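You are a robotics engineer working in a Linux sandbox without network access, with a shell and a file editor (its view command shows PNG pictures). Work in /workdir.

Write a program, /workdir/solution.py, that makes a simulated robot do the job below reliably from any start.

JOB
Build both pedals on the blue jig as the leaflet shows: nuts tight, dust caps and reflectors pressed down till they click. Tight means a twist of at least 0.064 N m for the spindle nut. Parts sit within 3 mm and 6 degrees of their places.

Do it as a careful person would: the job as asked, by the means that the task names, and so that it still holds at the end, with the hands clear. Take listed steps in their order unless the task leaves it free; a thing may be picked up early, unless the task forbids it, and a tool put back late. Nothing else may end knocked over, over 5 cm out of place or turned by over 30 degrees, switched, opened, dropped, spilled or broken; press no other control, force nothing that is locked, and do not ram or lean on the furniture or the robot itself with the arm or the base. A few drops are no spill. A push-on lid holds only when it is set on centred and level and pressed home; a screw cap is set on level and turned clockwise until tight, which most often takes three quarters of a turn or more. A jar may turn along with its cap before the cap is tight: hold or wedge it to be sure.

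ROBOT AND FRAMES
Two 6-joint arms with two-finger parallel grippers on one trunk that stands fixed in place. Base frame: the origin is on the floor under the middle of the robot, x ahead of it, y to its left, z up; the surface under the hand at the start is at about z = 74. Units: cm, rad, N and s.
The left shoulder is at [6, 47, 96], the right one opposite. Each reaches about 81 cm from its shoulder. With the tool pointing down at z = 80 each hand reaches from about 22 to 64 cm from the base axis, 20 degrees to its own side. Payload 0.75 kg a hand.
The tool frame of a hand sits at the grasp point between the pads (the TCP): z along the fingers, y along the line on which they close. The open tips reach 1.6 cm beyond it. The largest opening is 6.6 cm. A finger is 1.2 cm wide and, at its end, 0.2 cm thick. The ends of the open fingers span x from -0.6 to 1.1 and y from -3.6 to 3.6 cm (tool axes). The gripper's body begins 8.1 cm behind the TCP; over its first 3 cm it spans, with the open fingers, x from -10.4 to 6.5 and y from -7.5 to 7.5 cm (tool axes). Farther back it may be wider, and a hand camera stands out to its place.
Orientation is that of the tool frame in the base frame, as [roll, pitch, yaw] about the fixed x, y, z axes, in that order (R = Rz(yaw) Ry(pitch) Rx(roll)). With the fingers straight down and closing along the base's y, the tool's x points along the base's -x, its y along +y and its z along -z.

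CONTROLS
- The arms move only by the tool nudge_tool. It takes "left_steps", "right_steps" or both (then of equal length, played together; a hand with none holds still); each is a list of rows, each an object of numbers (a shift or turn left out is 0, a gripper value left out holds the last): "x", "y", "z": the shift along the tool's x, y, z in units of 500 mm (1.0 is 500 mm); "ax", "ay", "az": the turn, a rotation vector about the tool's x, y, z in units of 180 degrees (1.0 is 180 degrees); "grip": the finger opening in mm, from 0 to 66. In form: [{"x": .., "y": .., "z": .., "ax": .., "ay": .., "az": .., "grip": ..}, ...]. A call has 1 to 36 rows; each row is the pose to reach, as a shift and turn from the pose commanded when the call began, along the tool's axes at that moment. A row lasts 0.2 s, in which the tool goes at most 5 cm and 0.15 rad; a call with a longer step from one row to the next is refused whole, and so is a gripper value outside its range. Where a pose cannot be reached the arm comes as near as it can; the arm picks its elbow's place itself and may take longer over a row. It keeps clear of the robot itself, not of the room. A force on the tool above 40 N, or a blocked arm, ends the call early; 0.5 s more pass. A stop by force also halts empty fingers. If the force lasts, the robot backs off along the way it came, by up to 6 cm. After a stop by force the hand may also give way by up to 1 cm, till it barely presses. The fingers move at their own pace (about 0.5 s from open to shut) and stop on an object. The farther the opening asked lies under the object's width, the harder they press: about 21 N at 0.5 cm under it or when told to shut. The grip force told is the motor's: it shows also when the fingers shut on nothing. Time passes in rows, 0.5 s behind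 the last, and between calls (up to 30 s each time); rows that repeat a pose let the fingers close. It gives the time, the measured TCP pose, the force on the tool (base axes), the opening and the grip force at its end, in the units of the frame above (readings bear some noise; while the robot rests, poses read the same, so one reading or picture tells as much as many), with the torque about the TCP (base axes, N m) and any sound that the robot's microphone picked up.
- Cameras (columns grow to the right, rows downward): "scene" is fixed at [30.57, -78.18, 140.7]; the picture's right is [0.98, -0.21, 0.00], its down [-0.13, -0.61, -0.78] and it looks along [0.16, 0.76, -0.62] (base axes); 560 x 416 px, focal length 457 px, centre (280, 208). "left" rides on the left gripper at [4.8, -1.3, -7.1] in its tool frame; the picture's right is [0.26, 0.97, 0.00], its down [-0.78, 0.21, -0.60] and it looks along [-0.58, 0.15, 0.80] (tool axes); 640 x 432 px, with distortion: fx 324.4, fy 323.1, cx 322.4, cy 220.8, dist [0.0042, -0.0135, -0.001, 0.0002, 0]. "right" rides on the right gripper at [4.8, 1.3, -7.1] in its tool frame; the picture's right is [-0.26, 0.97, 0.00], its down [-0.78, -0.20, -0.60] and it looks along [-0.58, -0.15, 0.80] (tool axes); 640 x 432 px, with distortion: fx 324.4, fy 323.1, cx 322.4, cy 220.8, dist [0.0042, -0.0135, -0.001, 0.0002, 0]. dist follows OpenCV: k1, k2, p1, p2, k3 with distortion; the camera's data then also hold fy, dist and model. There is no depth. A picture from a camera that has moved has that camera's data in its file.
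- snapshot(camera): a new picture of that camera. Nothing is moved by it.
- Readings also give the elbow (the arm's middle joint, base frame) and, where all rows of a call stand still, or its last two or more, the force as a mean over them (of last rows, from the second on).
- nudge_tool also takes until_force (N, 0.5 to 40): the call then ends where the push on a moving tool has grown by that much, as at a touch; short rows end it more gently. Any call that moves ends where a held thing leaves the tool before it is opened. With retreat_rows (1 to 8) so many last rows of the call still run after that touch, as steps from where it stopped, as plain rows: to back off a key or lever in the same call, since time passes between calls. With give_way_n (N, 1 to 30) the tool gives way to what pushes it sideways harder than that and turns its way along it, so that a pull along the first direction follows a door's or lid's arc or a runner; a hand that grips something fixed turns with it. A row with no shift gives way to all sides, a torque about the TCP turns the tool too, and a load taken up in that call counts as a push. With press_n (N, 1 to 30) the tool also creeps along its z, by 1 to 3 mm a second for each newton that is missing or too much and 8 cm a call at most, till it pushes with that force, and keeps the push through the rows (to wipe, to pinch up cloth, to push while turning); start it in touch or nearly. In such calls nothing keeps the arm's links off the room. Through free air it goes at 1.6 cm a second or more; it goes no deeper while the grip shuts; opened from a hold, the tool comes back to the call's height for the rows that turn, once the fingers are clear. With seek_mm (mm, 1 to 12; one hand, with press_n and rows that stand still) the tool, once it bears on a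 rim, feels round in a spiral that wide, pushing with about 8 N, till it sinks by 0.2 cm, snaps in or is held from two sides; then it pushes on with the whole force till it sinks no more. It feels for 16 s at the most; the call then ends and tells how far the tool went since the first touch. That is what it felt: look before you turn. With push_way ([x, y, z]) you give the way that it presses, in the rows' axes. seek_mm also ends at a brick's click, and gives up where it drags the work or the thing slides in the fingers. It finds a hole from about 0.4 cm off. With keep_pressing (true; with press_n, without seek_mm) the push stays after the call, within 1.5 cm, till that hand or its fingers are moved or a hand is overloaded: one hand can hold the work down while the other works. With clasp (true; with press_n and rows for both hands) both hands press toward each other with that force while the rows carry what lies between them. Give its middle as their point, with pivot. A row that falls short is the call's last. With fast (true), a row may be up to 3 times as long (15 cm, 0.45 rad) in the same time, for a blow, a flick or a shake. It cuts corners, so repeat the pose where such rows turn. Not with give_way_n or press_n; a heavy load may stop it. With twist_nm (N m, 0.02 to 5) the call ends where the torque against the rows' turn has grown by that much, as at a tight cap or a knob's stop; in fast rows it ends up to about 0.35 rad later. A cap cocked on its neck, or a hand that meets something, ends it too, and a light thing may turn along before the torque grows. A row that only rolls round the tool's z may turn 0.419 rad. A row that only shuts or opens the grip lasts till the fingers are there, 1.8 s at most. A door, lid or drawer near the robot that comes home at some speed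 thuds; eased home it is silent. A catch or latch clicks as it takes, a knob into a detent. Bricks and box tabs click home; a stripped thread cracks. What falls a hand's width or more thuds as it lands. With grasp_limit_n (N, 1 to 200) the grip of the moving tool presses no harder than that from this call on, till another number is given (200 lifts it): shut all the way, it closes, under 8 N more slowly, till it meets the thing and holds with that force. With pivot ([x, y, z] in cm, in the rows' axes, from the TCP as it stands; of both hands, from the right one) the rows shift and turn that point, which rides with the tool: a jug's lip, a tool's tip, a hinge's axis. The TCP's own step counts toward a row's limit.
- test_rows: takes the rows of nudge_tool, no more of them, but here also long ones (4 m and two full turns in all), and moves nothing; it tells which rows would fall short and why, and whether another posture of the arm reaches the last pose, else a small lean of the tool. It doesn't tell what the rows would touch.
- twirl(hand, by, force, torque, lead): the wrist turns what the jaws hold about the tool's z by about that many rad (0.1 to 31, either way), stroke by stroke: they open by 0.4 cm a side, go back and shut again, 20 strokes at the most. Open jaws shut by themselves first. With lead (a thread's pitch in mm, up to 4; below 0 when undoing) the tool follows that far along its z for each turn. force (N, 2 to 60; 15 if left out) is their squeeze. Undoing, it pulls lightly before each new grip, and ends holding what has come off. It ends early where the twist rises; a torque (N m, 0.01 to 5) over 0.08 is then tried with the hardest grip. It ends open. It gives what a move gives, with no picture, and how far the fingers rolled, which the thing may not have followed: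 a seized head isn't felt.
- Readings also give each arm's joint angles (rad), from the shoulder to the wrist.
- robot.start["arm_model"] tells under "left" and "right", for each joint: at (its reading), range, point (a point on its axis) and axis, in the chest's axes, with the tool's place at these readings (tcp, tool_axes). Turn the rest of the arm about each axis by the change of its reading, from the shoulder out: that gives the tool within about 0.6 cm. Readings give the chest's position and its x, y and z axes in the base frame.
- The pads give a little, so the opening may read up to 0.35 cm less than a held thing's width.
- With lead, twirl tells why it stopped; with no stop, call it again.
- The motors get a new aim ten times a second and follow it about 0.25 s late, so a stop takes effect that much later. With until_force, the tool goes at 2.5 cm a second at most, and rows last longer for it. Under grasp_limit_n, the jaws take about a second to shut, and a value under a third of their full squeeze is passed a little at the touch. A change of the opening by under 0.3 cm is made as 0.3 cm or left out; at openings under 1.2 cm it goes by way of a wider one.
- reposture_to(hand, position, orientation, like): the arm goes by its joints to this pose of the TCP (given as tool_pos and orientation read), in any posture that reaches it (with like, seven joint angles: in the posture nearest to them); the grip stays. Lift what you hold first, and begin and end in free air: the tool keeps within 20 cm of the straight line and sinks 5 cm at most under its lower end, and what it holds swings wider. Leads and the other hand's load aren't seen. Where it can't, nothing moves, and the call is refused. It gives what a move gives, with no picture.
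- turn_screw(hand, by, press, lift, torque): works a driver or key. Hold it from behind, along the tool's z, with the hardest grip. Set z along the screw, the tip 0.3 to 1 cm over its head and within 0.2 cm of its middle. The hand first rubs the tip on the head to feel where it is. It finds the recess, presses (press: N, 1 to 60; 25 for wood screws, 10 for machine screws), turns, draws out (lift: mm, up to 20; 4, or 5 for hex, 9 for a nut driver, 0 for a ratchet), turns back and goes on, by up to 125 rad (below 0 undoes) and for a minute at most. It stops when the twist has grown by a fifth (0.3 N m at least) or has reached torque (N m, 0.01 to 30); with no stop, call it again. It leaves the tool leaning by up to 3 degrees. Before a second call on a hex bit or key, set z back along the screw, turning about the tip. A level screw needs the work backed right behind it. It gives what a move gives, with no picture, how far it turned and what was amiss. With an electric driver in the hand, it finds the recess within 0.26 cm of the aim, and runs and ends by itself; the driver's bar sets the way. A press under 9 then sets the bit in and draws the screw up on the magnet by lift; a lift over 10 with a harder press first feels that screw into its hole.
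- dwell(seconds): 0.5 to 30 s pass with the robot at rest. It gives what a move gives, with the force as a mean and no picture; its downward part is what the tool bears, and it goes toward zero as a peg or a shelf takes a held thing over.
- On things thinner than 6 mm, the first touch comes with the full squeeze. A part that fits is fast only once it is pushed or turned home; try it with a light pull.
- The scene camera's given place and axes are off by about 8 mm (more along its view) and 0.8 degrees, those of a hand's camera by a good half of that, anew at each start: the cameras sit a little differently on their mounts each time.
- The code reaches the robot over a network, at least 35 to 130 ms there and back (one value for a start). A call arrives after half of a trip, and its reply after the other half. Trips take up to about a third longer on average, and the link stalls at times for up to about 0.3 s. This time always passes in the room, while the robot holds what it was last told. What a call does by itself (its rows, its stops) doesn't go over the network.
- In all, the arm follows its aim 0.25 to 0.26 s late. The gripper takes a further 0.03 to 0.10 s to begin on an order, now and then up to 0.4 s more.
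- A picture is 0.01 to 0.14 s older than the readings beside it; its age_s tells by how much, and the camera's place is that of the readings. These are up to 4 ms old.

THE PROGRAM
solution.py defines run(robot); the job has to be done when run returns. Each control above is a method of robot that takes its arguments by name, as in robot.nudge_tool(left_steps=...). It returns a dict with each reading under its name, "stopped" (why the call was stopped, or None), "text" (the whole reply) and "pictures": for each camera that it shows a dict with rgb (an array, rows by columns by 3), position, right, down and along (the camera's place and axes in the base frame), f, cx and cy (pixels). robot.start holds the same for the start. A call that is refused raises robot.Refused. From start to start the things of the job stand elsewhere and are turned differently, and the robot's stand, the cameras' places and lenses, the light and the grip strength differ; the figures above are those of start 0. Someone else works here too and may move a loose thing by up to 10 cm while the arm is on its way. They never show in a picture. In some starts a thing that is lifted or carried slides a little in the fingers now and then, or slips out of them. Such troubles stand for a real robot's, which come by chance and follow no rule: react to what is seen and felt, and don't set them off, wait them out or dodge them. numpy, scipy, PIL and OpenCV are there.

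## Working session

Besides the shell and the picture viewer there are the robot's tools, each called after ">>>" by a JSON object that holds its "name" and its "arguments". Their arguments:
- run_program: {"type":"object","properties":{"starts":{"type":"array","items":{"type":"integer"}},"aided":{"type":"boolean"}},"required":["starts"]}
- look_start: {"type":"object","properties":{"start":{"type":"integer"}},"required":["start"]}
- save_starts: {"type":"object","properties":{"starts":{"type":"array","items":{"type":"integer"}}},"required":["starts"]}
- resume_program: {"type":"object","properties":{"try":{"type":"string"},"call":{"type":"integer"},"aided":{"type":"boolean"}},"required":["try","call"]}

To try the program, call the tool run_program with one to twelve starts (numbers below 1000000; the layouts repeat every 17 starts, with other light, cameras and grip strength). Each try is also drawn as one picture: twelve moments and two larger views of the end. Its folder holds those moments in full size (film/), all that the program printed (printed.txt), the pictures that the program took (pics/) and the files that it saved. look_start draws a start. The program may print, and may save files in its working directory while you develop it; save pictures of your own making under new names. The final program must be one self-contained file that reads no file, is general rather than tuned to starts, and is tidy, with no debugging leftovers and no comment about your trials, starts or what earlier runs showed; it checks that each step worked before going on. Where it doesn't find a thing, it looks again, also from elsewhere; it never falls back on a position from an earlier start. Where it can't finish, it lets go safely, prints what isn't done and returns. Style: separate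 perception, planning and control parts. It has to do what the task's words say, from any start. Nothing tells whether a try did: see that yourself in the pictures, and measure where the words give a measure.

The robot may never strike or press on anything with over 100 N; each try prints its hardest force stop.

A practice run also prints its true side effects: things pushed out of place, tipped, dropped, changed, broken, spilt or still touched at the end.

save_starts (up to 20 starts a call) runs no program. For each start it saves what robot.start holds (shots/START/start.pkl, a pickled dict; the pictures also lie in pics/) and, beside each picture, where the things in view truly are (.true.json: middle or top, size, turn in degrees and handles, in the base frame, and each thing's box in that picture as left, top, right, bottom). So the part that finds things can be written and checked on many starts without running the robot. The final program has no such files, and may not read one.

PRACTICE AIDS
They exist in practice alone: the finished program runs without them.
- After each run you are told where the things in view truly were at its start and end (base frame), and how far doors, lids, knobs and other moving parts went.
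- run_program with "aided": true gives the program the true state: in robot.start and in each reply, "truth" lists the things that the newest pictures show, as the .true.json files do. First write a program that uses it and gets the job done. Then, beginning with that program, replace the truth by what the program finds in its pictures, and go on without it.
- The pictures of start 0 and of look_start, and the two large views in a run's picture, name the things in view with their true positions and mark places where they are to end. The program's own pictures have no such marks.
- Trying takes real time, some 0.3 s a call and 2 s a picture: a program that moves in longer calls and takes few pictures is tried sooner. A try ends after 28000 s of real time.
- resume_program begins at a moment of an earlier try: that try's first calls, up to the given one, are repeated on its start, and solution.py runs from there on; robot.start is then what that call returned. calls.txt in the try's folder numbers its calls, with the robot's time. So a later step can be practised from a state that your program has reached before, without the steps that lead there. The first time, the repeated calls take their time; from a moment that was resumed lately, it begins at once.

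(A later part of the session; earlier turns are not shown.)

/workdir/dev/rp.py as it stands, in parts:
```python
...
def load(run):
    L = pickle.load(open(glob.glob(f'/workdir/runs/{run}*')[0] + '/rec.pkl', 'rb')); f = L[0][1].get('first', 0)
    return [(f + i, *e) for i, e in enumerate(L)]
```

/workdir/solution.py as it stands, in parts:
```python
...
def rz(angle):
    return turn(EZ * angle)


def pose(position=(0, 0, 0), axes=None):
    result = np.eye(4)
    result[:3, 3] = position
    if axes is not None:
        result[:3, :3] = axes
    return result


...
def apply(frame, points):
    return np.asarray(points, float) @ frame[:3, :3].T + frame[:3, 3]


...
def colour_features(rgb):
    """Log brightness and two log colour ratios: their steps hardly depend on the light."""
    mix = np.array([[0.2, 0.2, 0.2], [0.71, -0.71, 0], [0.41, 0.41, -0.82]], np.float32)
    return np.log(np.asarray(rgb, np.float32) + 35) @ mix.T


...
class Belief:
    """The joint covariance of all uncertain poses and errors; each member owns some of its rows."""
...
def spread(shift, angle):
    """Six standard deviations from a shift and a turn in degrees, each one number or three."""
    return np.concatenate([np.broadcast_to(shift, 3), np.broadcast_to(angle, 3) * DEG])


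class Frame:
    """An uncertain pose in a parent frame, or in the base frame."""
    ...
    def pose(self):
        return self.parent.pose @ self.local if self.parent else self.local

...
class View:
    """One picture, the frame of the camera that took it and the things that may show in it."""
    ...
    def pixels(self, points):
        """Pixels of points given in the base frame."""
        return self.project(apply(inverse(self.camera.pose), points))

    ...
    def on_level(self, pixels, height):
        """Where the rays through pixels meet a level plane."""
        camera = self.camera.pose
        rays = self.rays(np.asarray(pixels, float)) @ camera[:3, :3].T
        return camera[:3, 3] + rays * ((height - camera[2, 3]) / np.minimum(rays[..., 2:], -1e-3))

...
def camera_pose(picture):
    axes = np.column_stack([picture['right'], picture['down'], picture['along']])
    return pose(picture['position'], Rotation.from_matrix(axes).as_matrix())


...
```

>>> {"name": "run_program", "arguments": {"starts": [0,1,2,3,4,5,6,7,8], "aided": true}}

```text
start 0: the program ran to its end; ended at 72 s after 30 calls; force stops 0; side effects: none; picture: runs/034_start0/film.png
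truly, at the start (base frame, cm): pedal spindle middle [50.8, 17.9, 81.7], turned -96.0 degrees; dust seal middle [35.7, 19.4, 76.4], turned -96.0 degrees; inner bearing middle [36.3, 25.1, 76.5], turned -96.0 degrees; pedal body middle [55.4, 38.2, 79.8], turned -166.0 degrees; outer bearing middle [36.8, 30.9, 76.5], turned -96.0 degrees; spindle washer middle [37.4, 36.7, 76.4], turned -96.0 degrees; pedal spindle middle [64.0, -16.2, 81.7], turned -88.0 degrees; dust seal middle [48.8, -16.8, 76.4], turned -88.0 degrees; inner bearing middle [49.0, -22.6, 76.5], turned -88.0 degrees; pedal body middle [43.6, -5.1, 78.4], turned 61.0 degrees; outer bearing middle [49.2, -28.4, 76.5], turned -88.0 degrees; spindle washer middle [49.4, -34.2, 76.4], turned -88.0 degrees; spindle nut middle [42.9, 18.7, 76.6], turned -96.0 degrees; dust cap middle [45.2, 44.1, 75.0], turned 4.0 degrees; pedal reflector middle [44.0, 30.4, 78.5], turned -96.0 degrees; pedal reflector middle [44.6, 36.2, 78.5], turned -96.0 degrees
truly, at the end (base frame, cm): pedal spindle middle [50.8, 17.9, 81.7], turned -96.0 degrees; dust seal middle [35.7, 19.4, 76.4], turned -96.0 degrees; pedal body middle [55.4, 38.2, 79.8], turned -166.0 degrees; pedal spindle middle [64.0, -16.2, 81.7], turned -88.0 degrees; dust seal middle [48.8, -16.8, 76.4], turned -88.0 degrees; inner bearing middle [49.0, -22.6, 76.5], turned -88.0 degrees; pedal body middle [43.6, -5.1, 78.4], turned 61.0 degrees; outer bearing middle [49.2, -28.4, 76.5], turned -88.0 degrees; spindle washer middle [49.4, -34.2, 76.4], turned -88.0 degrees; dust cap middle [45.2, 44.1, 75.0], turned 4.0 degrees; pedal reflector middle [44.0, 30.4, 78.5], turned -96.0 degrees; pedal reflector middle [44.6, 36.2, 78.5], turned -96.0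 degrees; spindle nut middle [56.0, -16.6, 76.6], turned -88.0 degrees; dust cap middle [54.4, -41.9, 75.0], turned -5.0 degrees; pedal reflector middle [56.4, -28.3, 78.5], turned -88.0 degrees; pedal reflector middle [56.6, -34.1, 78.5], turned -88.0 degrees

start 1: the program ran to its end; ended at 72 s after 29 calls; force stops 0; side effects: none; picture: runs/034_start1/film.png
truly, at the start (base frame, cm): pedal spindle middle [68.1, 23.3, 81.7], turned -74.0 degrees; dust seal middle [53.5, 19.2, 76.4], turned -74.0 degrees; inner bearing middle [51.9, 24.8, 76.5], turned -74.0 degrees; pedal body middle [38.6, 30.1, 78.4], turned -2.0 degrees; outer bearing middle [50.4, 30.4, 76.5], turned -74.0 degrees; pedal spindle middle [63.8, -21.8, 81.7], turned -93.0 degrees; dust seal middle [48.6, -20.9, 76.4], turned -93.0 degrees; inner bearing middle [48.3, -26.7, 76.5], turned -93.0 degrees; pedal body middle [38.2, -9.6, 78.4], turned -80.0 degrees; outer bearing middle [47.9, -32.5, 76.5], turned -93.0 degrees; spindle washer middle [47.6, -38.3, 76.4], turned -93.0 degrees; spindle nut middle [60.4, 21.2, 76.6], turned -74.0 degrees; dust cap middle [45.0, 5.4, 75.0], turned 13.0 degrees; pedal reflector middle [57.2, 32.5, 78.5], turned -74.0 degrees; pedal reflector middle [55.7, 38.1, 78.5], turned -74.0 degrees; spindle nut middle [55.8, -21.3, 76.6], turned -93.0 degrees
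truly, at the end (base frame, cm): pedal spindle middle [68.1, 23.3, 81.7], turned -74.0 degrees; dust seal middle [53.5, 19.2, 76.4], turned -74.0 degrees; inner bearing middle [51.9, 24.8, 76.5], turned -74.0 degrees; pedal body middle [38.6, 30.1, 78.4], turned -2.0 degrees; pedal spindle middle [63.8, -21.8, 81.7], turned -93.0 degrees; dust seal middle [48.6, -20.9, 76.4], turned -93.0 degrees; inner bearing middle [48.3, -26.7, 76.5], turned -93.0 degrees; pedal body middle [38.2, -9.6, 78.4], turned -80.0 degrees; outer bearing middle [47.9, -32.5, 76.5], turned -93.0 degrees; spindle washer middle [47.6, -38.3, 76.4], turned -93.0 degrees; spindle nut middle [60.4, 21.2, 76.6], turned -74.0 degrees; dust cap middle [45.0, 5.4, 75.0], turned 13.0 degrees; pedal reflector middle [57.2, 32.5, 78.5], turned -74.0 degrees; pedal reflector middle [55.7, 38.1, 78.5], turned -74.0 degrees; spindle nut middle [55.8, -21.3, 76.6], turned -93.0 degrees; dust cap middle [63.7, 2.9, 75.0], turned -1.0 degrees

start 2: the program ran to its end; ended at 74 s after 30 calls; force stops 0; side effects: none; picture: runs/034_start2/film.png
truly, at the start (base frame, cm): pedal spindle middle [60.6, 19.7, 81.7], turned -83.0 degrees; dust seal middle [45.5, 17.9, 76.4], turned -83.0 degrees; inner bearing middle [44.8, 23.7, 76.5], turned -83.0 degrees; pedal body middle [48.7, 10.3, 78.4], turned 106.0 degrees; outer bearing middle [44.2, 29.5, 76.5], turned -83.0 degrees; spindle washer middle [43.5, 35.2, 76.4], turned -83.0 degrees; pedal spindle middle [62.2, -18.8, 81.7], turned -84.0 degrees; dust seal middle [47.1, -20.5, 76.4], turned -84.0 degrees; inner bearing middle [47.8, -26.2, 76.5], turned -84.0 degrees; pedal body middle [39.5, -9.9, 78.4], turned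 33.0 degrees; outer bearing middle [48.4, -32.0, 76.5], turned -84.0 degrees; spindle nut middle [52.6, 18.8, 76.6], turned -83.0 degrees; dust cap middle [65.6, 7.1, 75.0], turned -22.0 degrees; pedal reflector middle [51.3, 30.5, 78.5], turned -83.0 degrees; pedal reflector middle [50.6, 36.2, 78.5], turned -83.0 degrees; spindle nut middle [54.3, -19.7, 76.6], turned -84.0 degrees
truly, at the end (base frame, cm): pedal spindle middle [60.6, 19.7, 81.7], turned -83.0 degrees; dust seal middle [45.5, 17.9, 76.4], turned -83.0 degrees; inner bearing middle [44.8, 23.7, 76.5], turned -83.0 degrees; pedal body middle [48.7, 10.3, 78.4], turned 106.0 degrees; outer bearing middle [44.2, 29.5, 76.5], turned -83.0 degrees; spindle washer middle [43.5, 35.2, 76.4], turned -83.0 degrees; pedal spindle middle [62.2, -18.8, 81.7], turned -84.0 degrees; dust seal middle [47.1, -20.5, 76.4], turned -84.0 degrees; inner bearing middle [47.8, -26.2, 76.5], turned -84.0 degrees; pedal body middle [39.5, -9.9, 78.4], turned 33.0 degrees; outer bearing middle [48.4, -32.0, 76.5], turned -84.0 degrees; spindle washer middle [49.0, -37.8, 76.4], turned -84.0 degrees; spindle nut middle [52.6, 18.8, 76.6], turned -83.0 degrees; dust cap middle [65.6, 7.1, 75.0], turned -22.0 degrees; pedal reflector middle [51.3, 30.5, 78.5], turned -83.0 degrees; pedal reflector middle [50.6, 36.2, 78.5], turned -83.0 degrees

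start 3: the program ran to its end; ended at 73 s after 29 calls; force stops 0; side effects: none; picture: runs/034_start3/film.png
truly, at the start (base frame, cm): pedal spindle middle [67.4, 22.5, 81.7], turned -70.0 degrees; dust seal middle [53.1, 17.3, 76.4], turned -70.0 degrees; inner bearing middle [51.1, 22.8, 76.5], turned -70.0 degrees; pedal body middle [63.3, 0.9, 78.4], turned -170.0 degrees; outer bearing middle [49.1, 28.3, 76.5], turned -70.0 degrees; spindle washer middle [47.2, 33.7, 76.4], turned -70.0 degrees; pedal spindle middle [58.8, -20.4, 81.7], turned -87.0 degrees; dust seal middle [43.6, -21.1, 76.4], turned -87.0 degrees; inner bearing middle [43.9, -26.9, 76.5], turned -87.0 degrees; pedal body middle [45.6, -48.9, 78.4], turned 145.0 degrees; outer bearing middle [44.2, -32.7, 76.5], turned -87.0 degrees; spindle washer middle [44.5, -38.5, 76.4], turned -87.0 degrees; spindle nut middle [59.8, 19.8, 76.6], turned -70.0 degrees; dust cap middle [38.8, 36.1, 75.0], turned 31.0 degrees; pedal reflector middle [55.9, 30.9, 78.5], turned -70.0 degrees; pedal reflector middle [53.9, 36.3, 78.5], turned -70.0 degrees
truly, at the end (base frame, cm): pedal spindle middle [67.4, 22.5, 81.7], turned -70.0 degrees; dust seal middle [53.1, 17.3, 76.4], turned -70.0 degrees; pedal body middle [63.3, 0.9, 78.4], turned -170.0 degrees; pedal spindle middle [58.8, -20.4, 81.7], turned -87.0 degrees; dust seal middle [43.6, -21.1, 76.4], turned -87.0 degrees; inner bearing middle [43.9, -26.9, 76.5], turned -87.0 degrees; pedal body middle [45.6, -48.9, 78.4], turned 145.0 degrees; outer bearing middle [44.2, -32.7, 76.5], turned -87.0 degrees; spindle washer middle [44.5, -38.5, 76.4], turned -87.0 degrees; spindle nut middle [59.8, 19.8, 76.6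], turned -70.0 degrees; dust cap middle [38.8, 36.1, 75.0], turned 31.0 degrees; pedal reflector middle [55.9, 30.9, 78.5], turned -70.0 degrees; pedal reflector middle [53.9, 36.3, 78.5], turned -70.0 degrees; spindle nut middle [50.8, -20.8, 76.6], turned -87.0 degrees; dust cap middle [40.8, -6.7, 75.0], turned -48.0 degrees; pedal reflector middle [51.4, -32.5, 78.5], turned -87.0 degrees

start 4: the program ran to its end; ended at 74 s after 31 calls; force stops 0; side effects: none; picture: runs/034_start4/film.png
truly, at the start (base frame, cm): pedal spindle middle [57.6, 22.6, 81.7], turned -105.0 degrees; dust seal middle [43.0, 26.5, 76.4], turned -105.0 degrees; inner bearing middle [44.5, 32.1, 76.5], turned -105.0 degrees; pedal body middle [67.6, 4.1, 78.4], turned 121.0 degrees; outer bearing middle [46.0, 37.7, 76.5], turned -105.0 degrees; spindle washer middle [47.5, 43.3, 76.4], turned -105.0 degrees; pedal spindle middle [64.0, -19.2, 81.7], turned -101.0 degrees; dust seal middle [49.0, -16.4, 76.4], turned -101.0 degrees; inner bearing middle [47.9, -22.1, 76.5], turned -101.0 degrees; pedal body middle [64.2, -34.1, 79.8], turned 47.0 degrees; outer bearing middle [46.9, -27.8, 76.5], turned -101.0 degrees; spindle washer middle [45.8, -33.5, 76.4], turned -101.0 degrees; spindle nut middle [49.9, 24.7, 76.6], turned -105.0 degrees; dust cap middle [38.5, 13.1, 75.0], turned 104.0 degrees; pedal reflector middle [53.0, 36.1, 78.5], turned -105.0 degrees; pedal reflector middle [54.5, 41.7, 78.5], turned -105.0 degrees
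truly, at the end (base frame, cm): pedal spindle middle [57.6, 22.6, 81.7], turned -105.0 degrees; dust seal middle [43.0, 26.5, 76.4], turned -105.0 degrees; inner bearing middle [44.5, 32.1, 76.5], turned -105.0 degrees; pedal body middle [67.6, 4.1, 78.4], turned 121.0 degrees; outer bearing middle [46.0, 37.7, 76.5], turned -105.0 degrees; spindle washer middle [47.5, 43.3, 76.4], turned -105.0 degrees; pedal spindle middle [64.0, -19.2, 81.7], turned -101.0 degrees; dust seal middle [49.0, -16.4, 76.4], turned -101.0 degrees; inner bearing middle [47.9, -22.1, 76.5], turned -101.0 degrees; pedal body middle [64.2, -34.1, 79.8], turned 47.0 degrees; outer bearing middle [46.9, -27.8, 76.5], turned -101.0 degrees; spindle washer middle [45.8, -33.5, 76.4], turned -101.0 degrees; spindle nut middle [49.9, 24.7, 76.6], turned -105.0 degrees; dust cap middle [38.5, 13.1, 75.0], turned 104.0 degrees; pedal reflector middle [53.0, 36.1, 78.5], turned -105.0 degrees; pedal reflector middle [54.5, 41.7, 78.5], turned -105.0 degrees

start 5: the program ran to its end; ended at 71 s after 30 calls; force stops 0; side effects: none; picture: runs/034_start5/film.png
truly, at the start (base frame, cm): pedal spindle middle [65.3, 20.9, 81.7], turned -91.0 degrees; dust seal middle [50.1, 21.1, 76.4], turned -91.0 degrees; inner bearing middle [50.1, 26.9, 76.5], turned -91.0 degrees; pedal body middle [66.8, 38.7, 79.8], turned 150.0 degrees; outer bearing middle [50.2, 32.7, 76.5], turned -91.0 degrees; spindle washer middle [50.2, 38.5, 76.4], turned -91.0 degrees; pedal spindle middle [50.1, -15.8, 81.7], turned -96.0 degrees; dust seal middle [35.0, -14.2, 76.4], turned -96.0 degrees; inner bearing middle [34.4, -20.0, 76.5], turned -96.0 degrees; pedal body middle [38.5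, -42.7, 75.1], turned -179.0 degrees; outer bearing middle [33.8, -25.7, 76.5], turned -96.0 degrees; spindle washer middle [33.2, -31.5, 76.4], turned -96.0 degrees; spindle nut middle [57.3, 21.0, 76.6], turned -91.0 degrees; dust cap middle [40.3, 27.4, 75.0], turned -63.0 degrees; pedal reflector middle [57.4, 32.8, 78.5], turned -91.0 degrees; pedal reflector middle [57.4, 38.6, 78.5], turned -91.0 degrees
truly, at the end (base frame, cm): pedal spindle middle [65.3, 20.9, 81.7], turned -91.0 degrees; pedal body middle [66.8, 38.7, 79.8], turned 150.0 degrees; dust seal middle [35.0, -14.2, 76.4], turned -96.0 degrees; inner bearing middle [34.4, -20.0, 76.5], turned -96.0 degrees; pedal body middle [38.5, -42.7, 75.1], turned -179.0 degrees; outer bearing middle [33.8, -25.7, 76.5], turned -96.0 degrees; spindle washer middle [33.2, -31.5, 76.4], turned -96.0 degrees; spindle nut middle [57.3, 21.0, 76.6], turned -91.0 degrees; dust cap middle [40.3, 27.4, 75.0], turned -63.0 degrees; pedal reflector middle [57.4, 32.8, 78.5], turned -91.0 degrees; pedal reflector middle [57.4, 38.6, 78.5], turned -91.0 degrees; spindle nut middle [42.1, -15.0, 76.6], turned -96.0 degrees; dust cap middle [59.1, -27.4, 75.0], turned 118.0 degrees; pedal reflector middle [40.9, -26.7, 78.5], turned -96.0 degrees; pedal reflector middle [40.3, -32.5, 78.5], turned -96.0 degrees; pedal parts board middle [42.0, -23.8, 76.2], turned -96.0 degrees

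start 6: the program ran to its end; ended at 75 s after 30 calls; force stops 0; side effects: none; picture: runs/034_start6/film.png
truly, at the start (base frame, cm): pedal spindle middle [50.3, 19.9, 81.7], turned -97.0 degrees; dust seal middle [35.2, 21.7, 76.4], turned -97.0 degrees; inner bearing middle [36.0, 27.5, 76.5], turned -97.0 degrees; pedal body middle [69.4, 21.3, 78.4], turned 95.0 degrees; outer bearing middle [36.7, 33.2, 76.5], turned -97.0 degrees; spindle washer middle [37.4, 39.0, 76.4], turned -97.0 degrees; pedal spindle middle [52.2, -17.3, 81.7], turned -72.0 degrees; dust seal middle [37.7, -21.9, 76.4], turned -72.0 degrees; inner bearing middle [39.5, -27.5, 76.5], turned -72.0 degrees; pedal body middle [56.8, -23.3, 79.8], turned 32.0 degrees; outer bearing middle [41.2, -33.0, 76.5], turned -72.0 degrees; spindle washer middle [43.0, -38.5, 76.4], turned -72.0 degrees; spindle nut middle [42.4, 20.8, 76.6], turned -97.0 degrees; dust cap middle [45.4, 3.5, 75.0], turned -179.0 degrees; pedal reflector middle [43.8, 32.5, 78.5], turned -97.0 degrees; pedal reflector middle [44.5, 38.3, 78.5], turned -97.0 degrees
truly, at the end (base frame, cm): pedal spindle middle [50.3, 19.9, 81.7], turned -97.0 degrees; dust seal middle [35.2, 21.7, 76.4], turned -97.0 degrees; inner bearing middle [36.0, 27.5, 76.5], turned -97.0 degrees; pedal body middle [69.4, 21.3, 78.4], turned 95.0 degrees; outer bearing middle [36.7, 33.2, 76.5], turned -97.0 degrees; spindle washer middle [37.4, 39.0, 76.4], turned -97.0 degrees; pedal spindle middle [52.2, -17.3, 81.7], turned -72.0 degrees; dust seal middle [37.7, -21.9, 76.4], turned -72.0 degrees; inner bearing middle [39.5, -27.5, 76.5], turned -72.0 degrees; pedal body middle [56.8, -23.3, 79.8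], turned 32.0 degrees; outer bearing middle [41.2, -33.0, 76.5], turned -72.0 degrees; spindle washer middle [43.0, -38.5, 76.4], turned -72.0 degrees; dust cap middle [45.4, 3.5, 75.0], turned -179.0 degrees; spindle nut middle [44.5, -19.7, 76.6], turned -72.0 degrees; pedal reflector middle [48.1, -31.0, 78.5], turned -72.0 degrees; pedal reflector middle [49.9, -36.5, 78.5], turned -72.0 degrees

start 7: the program ran to its end; ended at 75 s after 31 calls; force stops 0; side effects: none; picture: runs/034_start7/film.png
truly, at the start (base frame, cm): pedal spindle middle [63.8, 16.9, 81.7], turned -97.0 degrees; dust seal middle [48.7, 18.7, 76.4], turned -97.0 degrees; inner bearing middle [49.4, 24.5, 76.5], turned -97.0 degrees; pedal body middle [50.5, 46.3, 78.4], turned -74.0 degrees; outer bearing middle [50.1, 30.3, 76.5], turned -97.0 degrees; spindle washer middle [50.8, 36.0, 76.4], turned -97.0 degrees; pedal spindle middle [65.9, -14.3, 81.7], turned -91.0 degrees; dust seal middle [50.7, -14.1, 76.4], turned -91.0 degrees; inner bearing middle [50.6, -19.9, 76.5], turned -91.0 degrees; pedal body middle [55.3, -40.2, 78.4], turned 56.0 degrees; outer bearing middle [50.5, -25.7, 76.5], turned -91.0 degrees; spindle washer middle [50.5, -31.5, 76.4], turned -91.0 degrees; spindle nut middle [55.9, 17.9, 76.6], turned -97.0 degrees; dust cap middle [40.9, 16.4, 75.0], turned -35.0 degrees; pedal reflector middle [57.3, 29.6, 78.5], turned -97.0 degrees; pedal reflector middle [58.0, 35.4, 78.5], turned -97.0 degrees
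truly, at the end (base frame, cm): pedal spindle middle [63.8, 16.9, 81.7], turned -97.0 degrees; dust seal middle [48.7, 18.7, 76.4], turned -97.0 degrees; inner bearing middle [49.4, 24.5, 76.5], turned -97.0 degrees; pedal body middle [50.5, 46.3, 78.4], turned -74.0 degrees; outer bearing middle [50.1, 30.3, 76.5], turned -97.0 degrees; spindle washer middle [50.8, 36.0, 76.4], turned -97.0 degrees; pedal spindle middle [65.9, -14.3, 81.7], turned -91.0 degrees; dust seal middle [50.7, -14.1, 76.4], turned -91.0 degrees; inner bearing middle [50.6, -19.9, 76.5], turned -91.0 degrees; pedal body middle [55.3, -40.2, 78.4], turned 56.0 degrees; outer bearing middle [50.5, -25.7, 76.5], turned -91.0 degrees; spindle washer middle [50.5, -31.5, 76.4], turned -91.0 degrees; spindle nut middle [55.9, 17.9, 76.6], turned -97.0 degrees; dust cap middle [40.9, 16.4, 75.0], turned -35.0 degrees; pedal reflector middle [57.3, 29.6, 78.5], turned -97.0 degrees; pedal reflector middle [58.0, 35.4, 78.5], turned -97.0 degrees

start 8: the program ran to its end; ended at 73 s after 30 calls; force stops 0; side effects: none; picture: runs/034_start8/film.png
truly, at the start (base frame, cm): pedal spindle middle [50.4, 10.6, 81.7], turned -89.0 degrees; dust seal middle [35.2, 10.5, 76.4], turned -89.0 degrees; inner bearing middle [35.2, 16.3, 76.5], turned -89.0 degrees; pedal body middle [46.0, 31.8, 79.8], turned 174.0 degrees; outer bearing middle [35.1, 22.1, 76.5], turned -89.0 degrees; spindle washer middle [35.1, 27.9, 76.4], turned -89.0 degrees; pedal spindle middle [55.4, -26.6, 81.7], turned -96.0 degrees; dust seal middle [40.3, -24.9, 76.4], turned -96.0 degrees; inner bearing middle [39.6, -30.7, 76.5], turned -96.0 degrees; pedal body middle [56.0, -53.3, 78.4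], turned 166.0 degrees; outer bearing middle [39.0, -36.4, 76.5], turned -96.0 degrees; spindle washer middle [38.4, -42.2, 76.4], turned -96.0 degrees; spindle nut middle [42.4, 10.5, 76.6], turned -89.0 degrees; dust cap middle [45.4, -1.0, 75.0], turned -67.0 degrees; pedal reflector middle [42.3, 22.3, 78.5], turned -89.0 degrees; pedal reflector middle [42.3, 28.1, 78.5], turned -89.0 degrees
truly, at the end (base frame, cm): pedal spindle middle [50.4, 10.6, 81.7], turned -89.0 degrees; dust seal middle [35.2, 10.5, 76.4], turned -89.0 degrees; inner bearing middle [35.2, 16.3, 76.5], turned -89.0 degrees; pedal body middle [46.0, 31.8, 79.8], turned 174.0 degrees; outer bearing middle [35.1, 22.1, 76.5], turned -89.0 degrees; dust seal middle [40.3, -24.9, 76.4], turned -96.0 degrees; inner bearing middle [39.6, -30.7, 76.5], turned -96.0 degrees; pedal body middle [56.0, -53.3, 78.4], turned 166.0 degrees; outer bearing middle [39.0, -36.4, 76.5], turned -96.0 degrees; spindle washer middle [38.4, -42.2, 76.4], turned -96.0 degrees; spindle nut middle [42.4, 10.5, 76.6], turned -89.0 degrees; dust cap middle [45.4, -1.0, 75.0], turned -67.0 degrees; pedal reflector middle [42.3, 22.3, 78.5], turned -89.0 degrees; pedal reflector middle [42.3, 28.1, 78.5], turned -89.0 degrees; spindle nut middle [47.4, -25.7, 76.6], turned -96.0 degrees; dust cap middle [72.1, -21.8, 75.0], turned 34.0 degrees
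```

```bash
cd /workdir
python - <<'E'
import pickle,cv2,numpy as np
L=pickle.load(open('runs/034_start5/rec.pkl','rb')); ims=[list(o['pictures'].values())[0]['rgb'] for n,k,o in L if n=='snapshot'][:12]
ims=[cv2.resize(i,(480,324),interpolation=cv2.INTER_AREA) for i in ims]
cv2.imwrite('tmp/a.png',np.vstack([np.hstack(ims[i:i+3]) for i in range(0,12,3)])[...,::-1])
E
```

```text
(no output)
```

View /workdir/tmp/a.png

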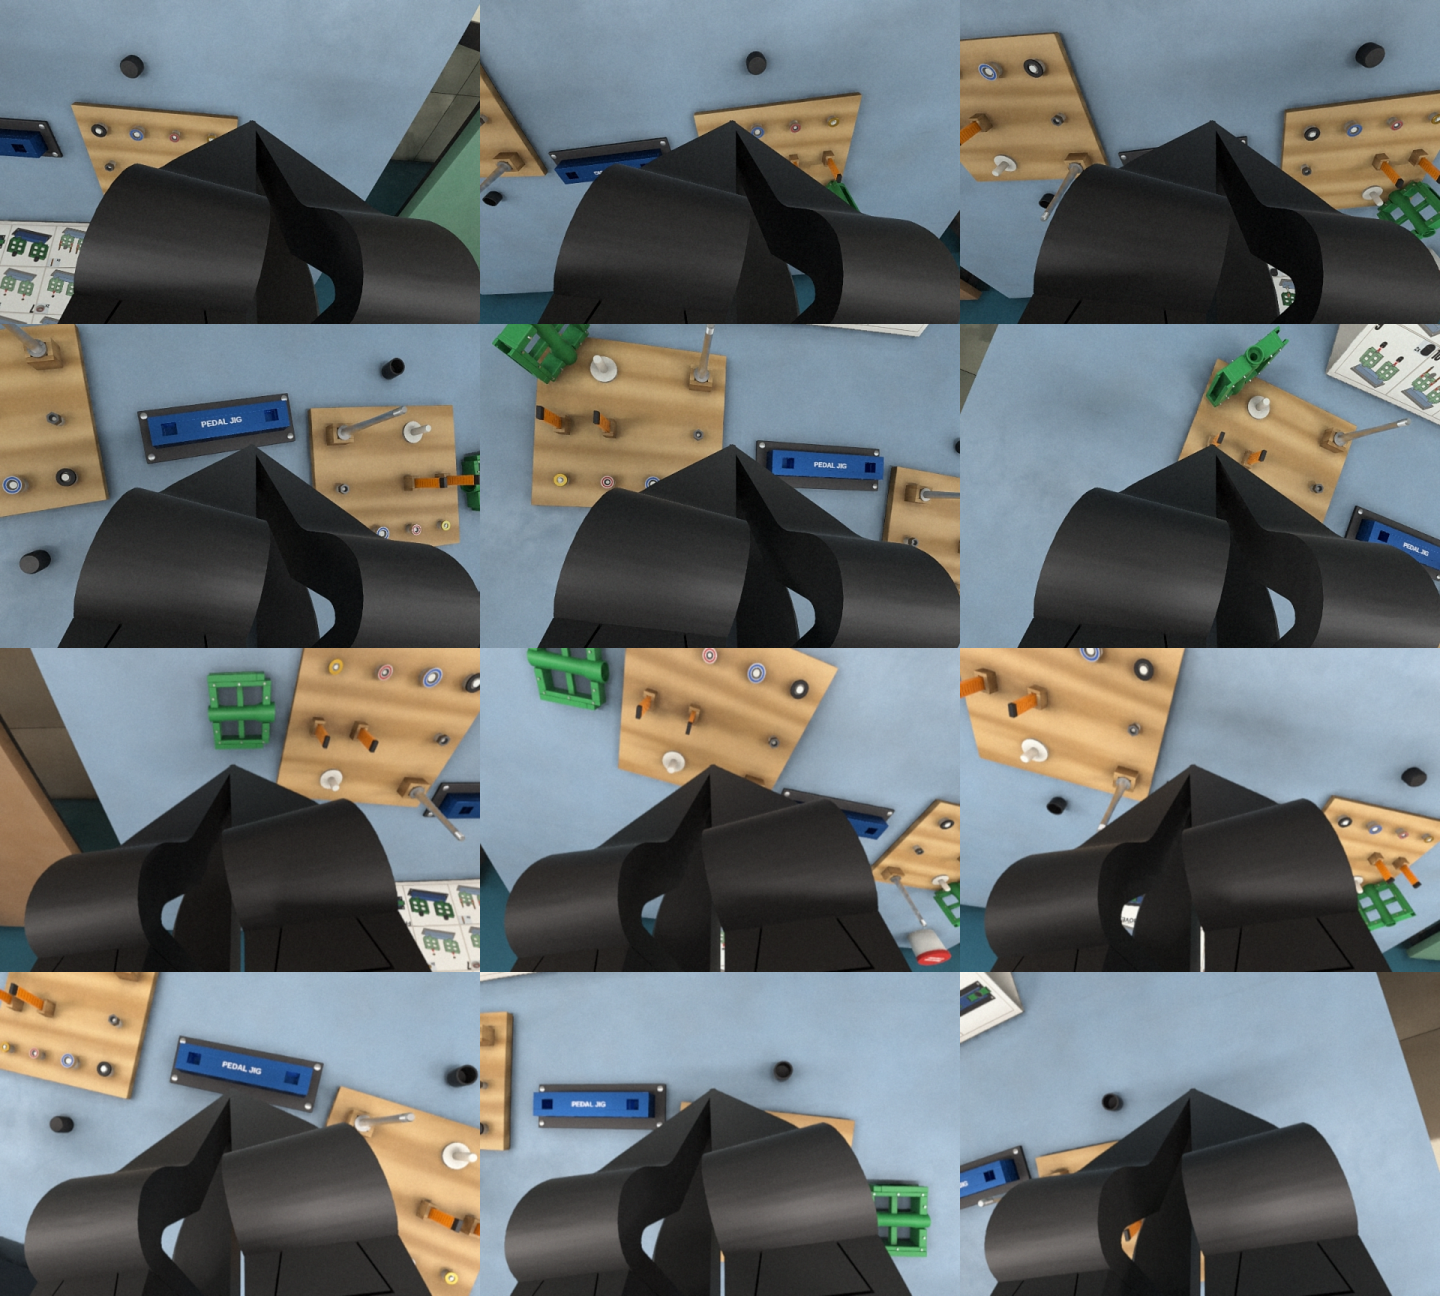

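```bash
cd /workdir && cat dev/e2.py; grep -v settled runs/027_start7/printed.txt | grep -v 'truth pedal' | cut -c1-170 | sed -n '1,7p;36,90p'
```

```text
def ring_top(w, name, short, mid, force):
    h, a, part, sp, body = w.h, w.a, w.p[name], w.p['spindle'], w.p['body']; G = np.array([.12, 0, 1.2])
    w.pick(part, np.array([0, 0, mid]), G, tool_axes(w.az(part.position, 40), 33 * DEG), 3.0, [[w.tray] + [w.p[n] for n in ('washer', 'outer bearing', 'nut') if w.p[n].parent is w.tray]], force, up=2)
    a.move(shifted(h.tool.pose, [0, 0, 2.5]), step=.6); w.look([part]); w.truth(short); print(part.pose[:3, 2:].T)
    R = tool_axes(w.az(sp.position, 20), 33 * DEG); c = lambda: apply(part.local, [0, 0, 0])
    tgt = lambda z: pose(apply(sp.pose, [0, 0, z]) - R @ c(), R)
    w.go(shifted(tgt(15), [2, 0, 0]), z=93); w.look([w.jig, sp, body], [part]); a.move(tgt(13.3), step=.5); w.look([w.jig, sp, body], [part])
    w.settle(lambda: tgt(13.1), c(), .06, .3); w.look([w.jig, sp, body], [part]); w.truth(short); print(part.pose[:3, 2:].T, part.doubt(sp))
def ring_down(w, name, short, seat):
    h, a, part, sp, body = w.h, w.a, w.p[name], w.p['spindle'], w.p['body']
    ok = w.lower(part, sp, [0, 0, 12.6], -.6); w.look([w.jig, sp, body], [part]); w.truth(short)
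    if ok:
        a.grip(2.6); w.truth(short); part.reset(sp, pose([0, 0, seat]), spread([.03, .03, .3], 2)); w.look([w.jig, body, sp], [part]); print(part.local[:3, 2:].T)
        a.move(shifted(h.tool.pose, [0, 0, 3])); w.look([w.jig, sp, body], [part])
def outer(w): ring_top(w, 'outer bearing', 'outer', .25, 15)
def outer_on(w): ring_down(w, 'outer bearing', 'outer', 11)
def washer(w): ring_top(w, 'washer', 'washer', .1, 15)
def washer_on(w): ring_down(w, 'washer', 'washer', 11.5)
def run(robot): stages(robot, [outer, outer_on, washer, washer_on], '/workdir/runs/020_start7/ck_body_on.pkl')
-- nut_down
0 [54.0, 7.8, 87.7] -178.0 [87.4, 88.0]
   stroke -48 F [ 5.3 -5.  -3.4] T [0.15, 0.08, 0.0] Tz tool 0.056 lag [ -0.56 -29.72  11.21  -5.33  -7.3    1.98] gap 1.29
1 [54.0, 7.8, 87.7] 121.0 [87.3, 88.0]
   stroke -48 F [ 5.7 -4.7 -2.5] T [0.07, 0.03, 0.06] Tz tool -0.019 lag [ -0.95 -32.18  14.25  -5.35 -10.16   1.89] gap 1.29
2 [54.0, 7.8, 87.6] 62.0 [87.3, 88.0]
   stroke -48 F [ 5.8 -4.7 -0.2] T [0.11, 0.01, 0.01] Tz tool 0.048 lag [ -2.24 -29.1   10.08   3.15  -9.53  -6.72] gap 1.25
17 [54.0, 7.8, 87.3] -118.0 [87.0, 87.7]
   stroke -48 F [ 5.7 -5.4 -3.6] T [0.14, 0.03, 0.04] Tz tool 0.034 lag [ -1.59 -34.75  20.17  -4.89 -16.85   3.13] gap 1.29
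18 [54.0, 7.8, 87.3] -179.0 [87.0, 87.6]
   stroke -48 F [ 5.2 -3.7 -2.6] T [0.11, 0.04, 0.03] Tz tool 0.023 lag [ -2.85 -33.4   19.94  -1.6  -18.82  -1.27] gap 1.29
19 [54.0, 7.8, 87.3] 122.0 [87.0, 87.6]
   stroke -48 F [ 5.8 -5.7 -0.7] T [0.16, 0.04, 0.05] Tz tool 0.035 lag [ -3.53 -29.18  10.86   7.81 -11.63 -12.38] gap 1.29
20 [54.0, 7.8, 87.3] 62.0 [87.0, 87.6]
   stroke -48 F [ 5.8 -4.5 -3.4] T [0.07, 0.03, 0.04] Tz tool -0.004 lag [ -2.47 -32.11  14.91  -5.34 -15.02   0.82] gap 1.29
21 [54.0, 7.8, 87.3] 3.0 [86.9, 87.6]
   stroke -48 F [ 5.  -5.2 -3.4] T [0.12, 0.07, 0.02] Tz tool 0.028 lag [ -0.63 -30.86   9.85   0.14  -3.67  -5.63] gap 1.29
22 [54.0, 7.8, 87.2] -58.0 [86.9, 87.5]
== checkpoint nut_down call 588
-- nut_tight
0 4 [54.0, 7.8, 87.2] -58.0 [86.9, 87.5]
   stroke -48 F [ 4.7 -3.7 -3.6] T [0.01, -0.04, -0.01] Tz tool 0.025 lag [ -0.75 -30.64  15.31  -7.2   -8.02   2.21] gap 1.48
1 4 [54.0, 7.8, 87.2] -92.0 [86.9, 87.5]
   stroke -48 F [ 5.  -3.7 -0.4] T [0.05, 0.02, -0.03] Tz tool 0.044 lag [ -0.49 -28.56  16.42  -5.    -9.61   3.22] gap 1.44
2 4 [54.0, 7.8, 87.2] -95.0 [86.9, 87.5]
   stroke -48 F [ 3.6 -4.2 -1.5] T [0.03, -0.08, 0.01] Tz tool 0.032 lag [ -1.45 -25.97  15.25   1.68  -8.52  -4.7 ] gap 1.33
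3 4 [54.0, 7.8, 87.2] -105.0 [86.9, 87.5]
   stroke -48 F [ 3.  -3.2  0.9] T [0.06, -0.03, 0.01] Tz tool 0.033 lag [ -2.98 -30.17  16.63  -1.45  -6.83  -1.23] gap 1.4
4 4 [54.0, 7.8, 87.2] -105.0 [86.9, 87.5]
   #618 STOP stopped in row 8 (left hand): the held thing left the tool; the commanded pose is now the measured one
   stroke -48 F [ 1.4 -1.4  4.4] T [-0.03, -0.07, -0.01] Tz tool 0.008 lag [  2.42 -12.62   4.04  -5.87  -1.82   2.83] gap 1.33
5 4 [54.0, 7.8, 87.2] -106.0 [86.9, 87.5]
   stroke -48 F [ 4.9 -3.7  1.9] T [0.09, -0.03, 0.07] Tz tool 0.002 lag [ -0.26 -25.44  -0.41  -0.55  -1.25  -0.56] gap 1.36
6 4 [54.0, 7.8, 87.2] -106.0 [86.9, 87.5]
   stroke -48 F [ 3.8 -3.   1.9] T [0.08, 0.01, 0.03] Tz tool 0.017 lag [ -2.75 -27.21  -0.57  18.91   1.65 -24.59] gap 1.36
7 4 [54.0, 7.8, 87.2] -109.0 [86.9, 87.5]
   stroke -48 F [ 3.9 -4.7  2.6] T [0.06, 0.01, -0.01] Tz tool 0.037 lag [ -4.07 -28.5    9.44   8.69  -3.13  -9.18] gap 1.44
8 4 [54.0, 7.8, 87.2] -109.0 [86.9, 87.5]
   stroke -48 F [ 3.7 -4.4  1.5] T [0.11, -0.03, 0.03] Tz tool 0.044 lag [  0.99 -28.32   3.33   0.08  -0.11   0.79] gap 1.36
9 6 [54.0, 7.8, 87.2] -109.0 [86.9, 87.5]
   stroke -48 F [ 4.9 -4.1  0.5] T [0.09, 0.03, 0.04] Tz tool 0.008 lag [ -1.   -32.12   8.73   3.98  -5.1   -2.87] gap 1.36
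10 6 [54.0, 7.8, 87.2] -109.0 [86.9, 87.5]
   stroke -48 F [ 3.9 -2.5  2.3] T [-0.01, -0.1, 0.01] Tz tool 0.017 lag [ -0.02 -25.82   2.65   2.01   5.02  -3.31] gap 1.33
11 10 [54.0, 7.8, 87.2] -113.0 [86.9, 87.5]
   stroke -48 F [ 5.4 -4.5  2.8] T [0.11, -0.02, 0.06] Tz tool 0.018 lag [ -1.32 -26.01   7.43   8.96  -6.01 -15.09] gap 1.29
12 10 [53.7, 7.7, 87.2] -113.0 [86.9, 87.6]
   stroke -48 F [ 3.4 -4.2  2.1] T [0.03, 0.0, 0.07] Tz tool -0.039 lag [ -0.96 -29.1    5.5   -3.64   1.06  -2.21] gap 1.29
13 15 [54.0, 7.8, 87.2] -113.0 [86.9, 87.5]
   stroke -48 F [ 3.6 -4.1  2. ] T [0.15, 0.03, 0.12] Tz tool -0.023 lag [  0.02 -30.64  11.36   7.2   -9.15 -12.52] gap 1.25
14 15 [54.0, 7.8, 87.2] -114.0 [86.9, 87.5]
   stroke -48 F [ 4.  -2.8  1.7] T [0.09, -0.07, 0.11] Tz tool -0.016 lag [ -1.5  -26.35   2.21  10.77  -0.14 -16.12] gap 1.25
15 22 [54.0, 7.8, 87.2] -113.0 [86.9, 87.5]
   stroke -48 F [ 4.9 -4.2  1.3] T [0.02, -0.03, 0.13] Tz tool -0.083 lag [  0.04 -25.68   2.78   8.88  -0.4  -18.64] gap 1.25
16 22 [54.0, 7.8, 87.2] -114.0 [86.9, 87.5]
   stroke -48 F [ 3.1 -2.5  2.9] T [-0.03, -0.16, 0.13] Tz tool -0.071 lag [  0.28 -24.78  -1.23   5.31   6.01 -12.69] gap 1.25
17 200 [54.0, 7.8, 87.2] -114.0 [86.9, 87.5]
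   stroke -48 F [ 2.9 -2.4  2.3] T [0.12, -0.03, 0.2] Tz tool -0.083 lag [  0.15 -22.33  -3.22  15.54   4.66 -24.14] gap 1.21
18 200 [54.0, 7.8, 87.2] -114.0 [86.9, 87.5]
   stroke -48 F [ 3.8 -3.7  2.4] T [0.1, 0.0, 0.01] Tz tool 0.046 lag [ -2.34 -25.61   4.79  12.83  -5.35 -13.13] gap 1.36
== checkpoint nut_tight call 743
```

```bash
cd /workdir && grep -n -A14 "^def \(seal\|ring\|body\)" runs/020_start7/solution.py | grep -v '^--' | tail -42 | cut -c1-230; python - <<'E'
import sys; sys.path.insert(0,'dev')
from lib import *
import json
print(json.load(open('shots/10/pics/000_scene.true.json'))[3] if isinstance(json.load(open('shots/10/pics/000_scene.true.json')),list) else json.load(open('shots/10/pics/000_scene.true.json')).keys())
s=pickle.load(open('shots/3/start.pkl','rb')); p=s['pictures']['scene']; cv2.imwrite('tmp/x.png',p['rgb'][...,::-1])
from scipy.optimize import least_squares
for n in (0,1,3,8,10,12,16,9):
    p=pickle.load(open(f'shots/{n}/start.pkl','rb'))['pictures']['scene']; f=colour_features(p['rgb'])
    m=((f[...,2]>-.02)&(f[...,2]<.2)&(np.abs(f[...,1])<.09)&(p['rgb'].mean(2)>165)).astype(np.uint8); m[:,:290]=0
    k,lab,st,_=cv2.connectedComponentsWithStats(cv2.morphologyEx(m,cv2.MORPH_CLOSE,np.ones((3,3)))); j=1+np.argmax(st[1:,4]); h=cv2.convexHull(np.argwhere(lab==j)[:,::-1].astype(np.int32)); c=cv2.approxPolyDP(h,4,True)[:,0]
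    v=View(p,Frame(Belief(),None,camera_pose(p),spread(0,0)),[]); print(n,[(tuple(a.tolist()),tuple(v.on_level(a,74)[:2].round(1).tolist())) for a in c])
E
```

```text
227:def body_shape():
228-    """The pedal body, with its barrel along z and its channels at the ends of x."""
229-    solids = [cylinder(1.28, (0, 1.55), 'green'), cylinder((1.28, 0.91), (1.55, 2.6), 'green'),
230-              cylinder(0.91, (2.6, 6.4), 'green'), cylinder((0.91, 1.03), (6.4, 7.25), 'green'),
231-              cylinder(1.03, (7.25, BODY_HEIGHT), 'green'), cylinder(0.87, (8.3, BODY_HEIGHT + 0.003), 'bore')]
232-    for end in (-1, 1):
233-        for x, y, z in (((1.03, 4), 0.99, (7.48, FRAME_TOP)), ((1.03, 4), 0.99, (0.69, 1.47)),
234-                        ((0.9, 3.5), 0.28, (4.11, 4.87)), ((3.45, 4), 0.99, (1.47, 7.48)),
235-                        ((4, 4.75), 0.75, (1.45, 2)), ((4, 4.75), (0.75, 0.99), (1.45, FRAME_TOP)),
236-                        ((4, 4.75), (-0.75, -0.99), (1.45, FRAME_TOP)), ((4.6, 4.75), (0.56, 0.75), (2, FRAME_TOP)),
237-                        ((4.6, 4.75), (-0.56, -0.75), (2, FRAME_TOP))):
238-            solids.append(box(end * np.array(x), y, z, 'green'))
239-    return Shape(solids)
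240-
241-
978:def body_on(w):
979-    h, a, part, sp = w.h, w.a, w.p['body'], w.p['spindle']
980-    tgt = lambda z: w.upright(part, apply(sp.pose, [0, 0, z]), -90 * DEG)
981-    w.settle(lambda: tgt(13), part.local[:3, 3], .08, .3)
982-    if not w.lower(part, sp, [0, 0, 12.6], -1.3): return
983-    for z in (9, 7, 5.2):
984-        a.move(tgt(z), step=.6, free=False); e = part.seen_from(sp)[0][:3, 3]; print(z, e, h.force)
985-        if e[2] > z + .6: break
986-    w.lower(part, sp, [0, 0, 2.3], 0, n=16)
987-    w.look([w.jig], [part]); w.truth('body'); e = part.seen_from(sp)[0][:3, 3]
988-    if e[2] < 4:
989-        a.move(tgt(e[2] + .05)); part.attach(sp); a.grip(4.5); w.truth('body'); part.loosen(spread([.1, .1, .3], 2)); w.look([w.jig], [part]); print(part.local[:3, 2:].T)
990-        a.move(shifted(h.tool.pose, [0, 0, 5])); w.look([w.jig, sp], [part])
991-        c = apply(sp.pose, [0, 0, 15]); w.go(pose(c, tool_axes(w.az(c), 33 * DEG))); w.look([w.jig, sp], [part]); print(part.local[:3, 2:].T)
992-def run(robot): stages(robot, [body_on], '/workdir/runs/017_start7/ck_body.pkl')
dict_keys(['time_s', 'things'])
0 [((559, 189), (116.4, -3.4)), ((445, 301), (72.0, -30.0)), ((384, 212), (70.9, -3.0)), ((369, 174), (73.0, 12.4)), ((446, 73), (124.2, 68.9)), ((559, 166), (123.3, 5.6))]
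1 [((553, 206), (122.1, -4.8)), ((448, 319), (83.5, -31.8)), ((361, 187), (77.9, 10.7)), ((432, 86), (113.9, 53.6))]
3 [((559, 107), (197.6, 78.4)), ((465, 267), (76.7, -25.5)), ((350, 189), (74.5, 16.4)), ((412, 74), (189.6, 178.7))]
8 [((551, 111), (152.5, -9.3)), ((467, 260), (80.6, -38.5)), ((320, 168), (78.8, 3.5)), ((375, 46), (150.0, 60.9))]
10 [((468, 107), (135.8, 21.9)), ((391, 236), (75.0, -18.4)), ((296, 151), (74.8, 22.4)), ((348, 47), (134.5, 86.9))]
12 [((555, 176), (127.7, 3.9)), ((436, 281), (79.2, -25.4)), ((366, 164), (77.4, 17.5)), ((439, 73), (125.2, 72.3))]
16 [((534, 163), (116.9, 7.0)), ((420, 283), (72.3, -21.1)), ((338, 155), (70.5, 22.2)), ((411, 50), (114.5, 73.2))]
9 [((524, 142), (128.7, 8.3)), ((420, 259), (75.5, -19.6)), ((340, 149), (77.5, 23.2)), ((406, 50), (132.7, 77.2))]
```

```bash
cd /workdir && for r in 015 016 017; do awk '/^def stages/{f=1} f' runs/${r}_start7/solution.py | sed -n '8,40p' | cut -c1-200; echo ----; done | head -64; python - <<'E'
import sys; sys.path.insert(0,'dev')
from lib import *
from scipy.optimize import least_squares
C={1:[(448,319),(361,187),(432,86),(553,206)],8:[(467,260),(320,168),(375,46),(551,111)],10:[(391,236),(296,151),(348,47),(468,107)],12:[(436,281),(366,164),(439,73),(555,176)],16:[(420,283),(338,155),(411,50),(534,163)],9:[(420,259),(340,149),(406,50),(524,142)]}
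for n,c in C.items():
    p=pickle.load(open(f'shots/{n}/start.pkl','rb'))['pictures']['scene']; v=View(p,Frame(Belief(),None,camera_pose(p),spread(0,0)),[])
    def f(x):
        T=pose([x[0],x[1],74],rz(x[2])); P=[[0,-x[3],0],[0,x[3],0],[x[4],x[3],x[5]],[x[4],-x[3],x[5]]]; return (v.pixels(apply(T,P))-c).ravel()
    r=least_squares(f,[75,0,0,21,10,25]); print(n,r.x,np.abs(r.fun).max())
E
```

```text
    h, a, part, sp = w.h, w.a, w.p[name], w.p['spindle']; G = np.array([.35, 0, 1.1])
    w.pick(part, np.array([0, 0, mid]), G, tool_axes(w.az(part.position, 40), 33 * DEG, 0), 3.4, [[w.tray] + [w.p[n] for n in ('seal', 'inner bearing', 'outer bearing', 'nut') if w.p[n].parent is w.tr
    a.move(shifted(h.tool.pose, [0, 0, 2.5]), step=.6); w.look([part]); w.truth(short); print(part.pose[:3, 2:].T)
    R = tool_axes(w.az(sp.position, 0), 33 * DEG, 0); c = lambda: apply(part.local, [0, 0, 0])
    tgt = lambda z: pose(apply(sp.pose, [0, 0, z]) - R @ c(), R)
    w.go(tgt(14.5), z=92); w.look([w.jig, sp], [part]); a.move(tgt(13.1), step=.5); w.look([w.jig, sp], [part])
    w.settle(lambda: tgt(13), c(), .08); w.truth(short); print(part.pose[:3, 2:].T)
    for z in (12.2, 10, 7, 5, 4, seat + .8, seat + .4):
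        a.move(tgt(z), step=.5, free=False); print(z, part.seen_from(sp)[0][:3, 3], h.force)
    w.look([w.jig], [part]); w.truth(short)
    a.grip(3.4); w.truth(short); part.reset(sp, pose([0, 0, seat]), spread([.03, .03, .3], 2)); w.look([w.jig], [part]); print(part.local[:3, 2:].T)
    a.move(shifted(h.tool.pose, -4 * unit(R[:, 2] * [1, 1, 0]) + [0, 0, 2])); w.look([w.jig, sp], [part])
def seal(w): ring_on(w, 'seal', 'seal', .15, 2.35, 8)
def inner(w): ring_on(w, 'inner bearing', 'inner', .25, 2.65, 15)
def run(robot): stages(robot, [seal, inner], '/workdir/runs/013_start7/ck_spindle_in.pkl')
----
    h, a, part, sp = w.h, w.a, w.p['body'], w.p['spindle']; G = np.array([.3, 0, .6])
    R = tool_axes(-74 * DEG, 22 * DEG, 0)
    w.go(pose(part.position + [0, 4, 22], R), z=98, grip=4.5); w.look([part])
    R = tool_axes(math.atan2(part.pose[1, 0], part.pose[0, 0]), 22 * DEG, 0)
    w.pick(part, np.array([0, 0, 8.0]), G, R, 4.5, [[part]], 200, up=2)
    a.move(shifted(h.tool.pose, [0, 0, 4]), step=.8); w.look([part]); w.truth('body'); print(part.pose[:3, 2:].T)
    tgt = lambda z: w.upright(part, apply(sp.pose, [0, 0, z]), -90 * DEG)
    w.go(tgt(14.5), z=99); w.look([w.jig, sp], [part]); a.move(tgt(13.1), step=.5); w.look([w.jig, sp], [part])
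    w.settle(lambda: tgt(13), apply(part.local, [0, 0, 0]), .08); w.truth('body'); print(part.pose[:3, 2:].T)
def body_on(w):
    h, a, part, sp = w.h, w.a, w.p['body'], w.p['spindle']
    tgt = lambda z: w.upright(part, apply(sp.pose, [0, 0, z]), -90 * DEG)
    for z in (12.2, 11.4, 10.5, 9, 7, 5, 4, 3.4, 2.9, 2.5, 2.1):
        a.move(tgt(z), step=.4, free=False); e = part.seen_from(sp)[0][:3, 3]; print(z, e, h.force)
        if e[2] > z + .6: break
    w.look([w.jig], [part]); w.truth('body')
    if e[2] < 4:
        a.move(tgt(e[2] + .05)); part.attach(sp); a.grip(4.5); w.truth('body'); part.loosen(spread([.1, .1, .3], 2)); w.look([w.jig], [part]); print(part.local[:3, 2:].T)
        a.move(shifted(h.tool.pose, [0, 0, 5])); w.look([w.jig, sp], [part])
        c = apply(sp.pose, [0, 0, 15]); w.go(pose(c, tool_axes(w.az(c), 33 * DEG))); w.look([w.jig, sp], [part]); print(part.local[:3, 2:].T)
def run(robot): stages(robot, [body, body_on], '/workdir/runs/015_start7/ck_inner.pkl')
----
    h, a, part, sp = w.h, w.a, w.p['body'], w.p['spindle']; G = np.array([.3, 0, .6])
    R = tool_axes(-74 * DEG, 36 * DEG, 0)
    w.go(pose(part.position + [0, 4, 22], R), z=98, grip=4.5); w.look([part])
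    R = tool_axes(math.atan2(part.pose[1, 0], part.pose[0, 0]), 36 * DEG, 0)
    w.pick(part, np.array([0, 0, 8.0]), G, R, 4.5, [[part]], 200, up=2)
    a.move(shifted(h.tool.pose, [0, 0, 4]), step=.8); w.look([part]); w.truth('body'); print(part.pose[:3, 2:].T)
    tgt = lambda z: w.upright(part, apply(sp.pose, [0, 0, z]), -90 * DEG)
    w.go(tgt(14.5), z=99); w.look([w.jig, sp], [part]); a.move(tgt(13.1), step=.5); w.look([w.jig, sp], [part])
    w.settle(lambda: tgt(13), apply(part.local, [0, 0, 0]), .08); w.truth('body'); print(part.pose[:3, 2:].T)
def body_on(w):
    h, a, part, sp = w.h, w.a, w.p['body'], w.p['spindle']
    tgt = lambda z: w.upright(part, apply(sp.pose, [0, 0, z]), -90 * DEG)
    for z in (12.2, 11.4, 10.5, 9, 7, 5, 4, 3.4, 2.9, 2.5, 2.1):
        a.move(tgt(z), step=.4, free=False); e = part.seen_from(sp)[0][:3, 3]; print(z, e, h.force)
        if e[2] > z + .6: break
    w.look([w.jig], [part]); w.truth('body')
    if e[2] < 4:
        a.move(tgt(e[2] + .05)); part.attach(sp); a.grip(4.5); w.truth('body'); part.loosen(spread([.1, .1, .3], 2)); w.look([w.jig], [part]); print(part.local[:3, 2:].T)
        a.move(shifted(h.tool.pose, [0, 0, 5])); w.look([w.jig, sp], [part])
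        c = apply(sp.pose, [0, 0, 15]); w.go(pose(c, tool_axes(w.az(c), 33 * DEG))); w.look([w.jig, sp], [part]); print(part.local[:3, 2:].T)
def run(robot): stages(robot, [body, body_on], '/workdir/runs/015_start7/ck_inner.pkl')
----
1 [ 80.688 -10.573   0.135  21.334  14.92   26.58 ] 0.32977360076048967
8 [ 79.722 -17.478   0.041  21.096  14.74   26.204] 0.27179973802665813
10 [74.922  1.934  0.01  20.193 14.232 25.908] 0.5979128118886763
12 [78.305 -3.91   0.039 21.512 15.485 25.902] 0.19159907775411966
16 [71.419  0.617  0.039 21.762 15.509 25.949] 0.3878912007199915
9 [76.511  1.753 -0.052 21.361 14.693 26.464] 0.5862195368242169
```

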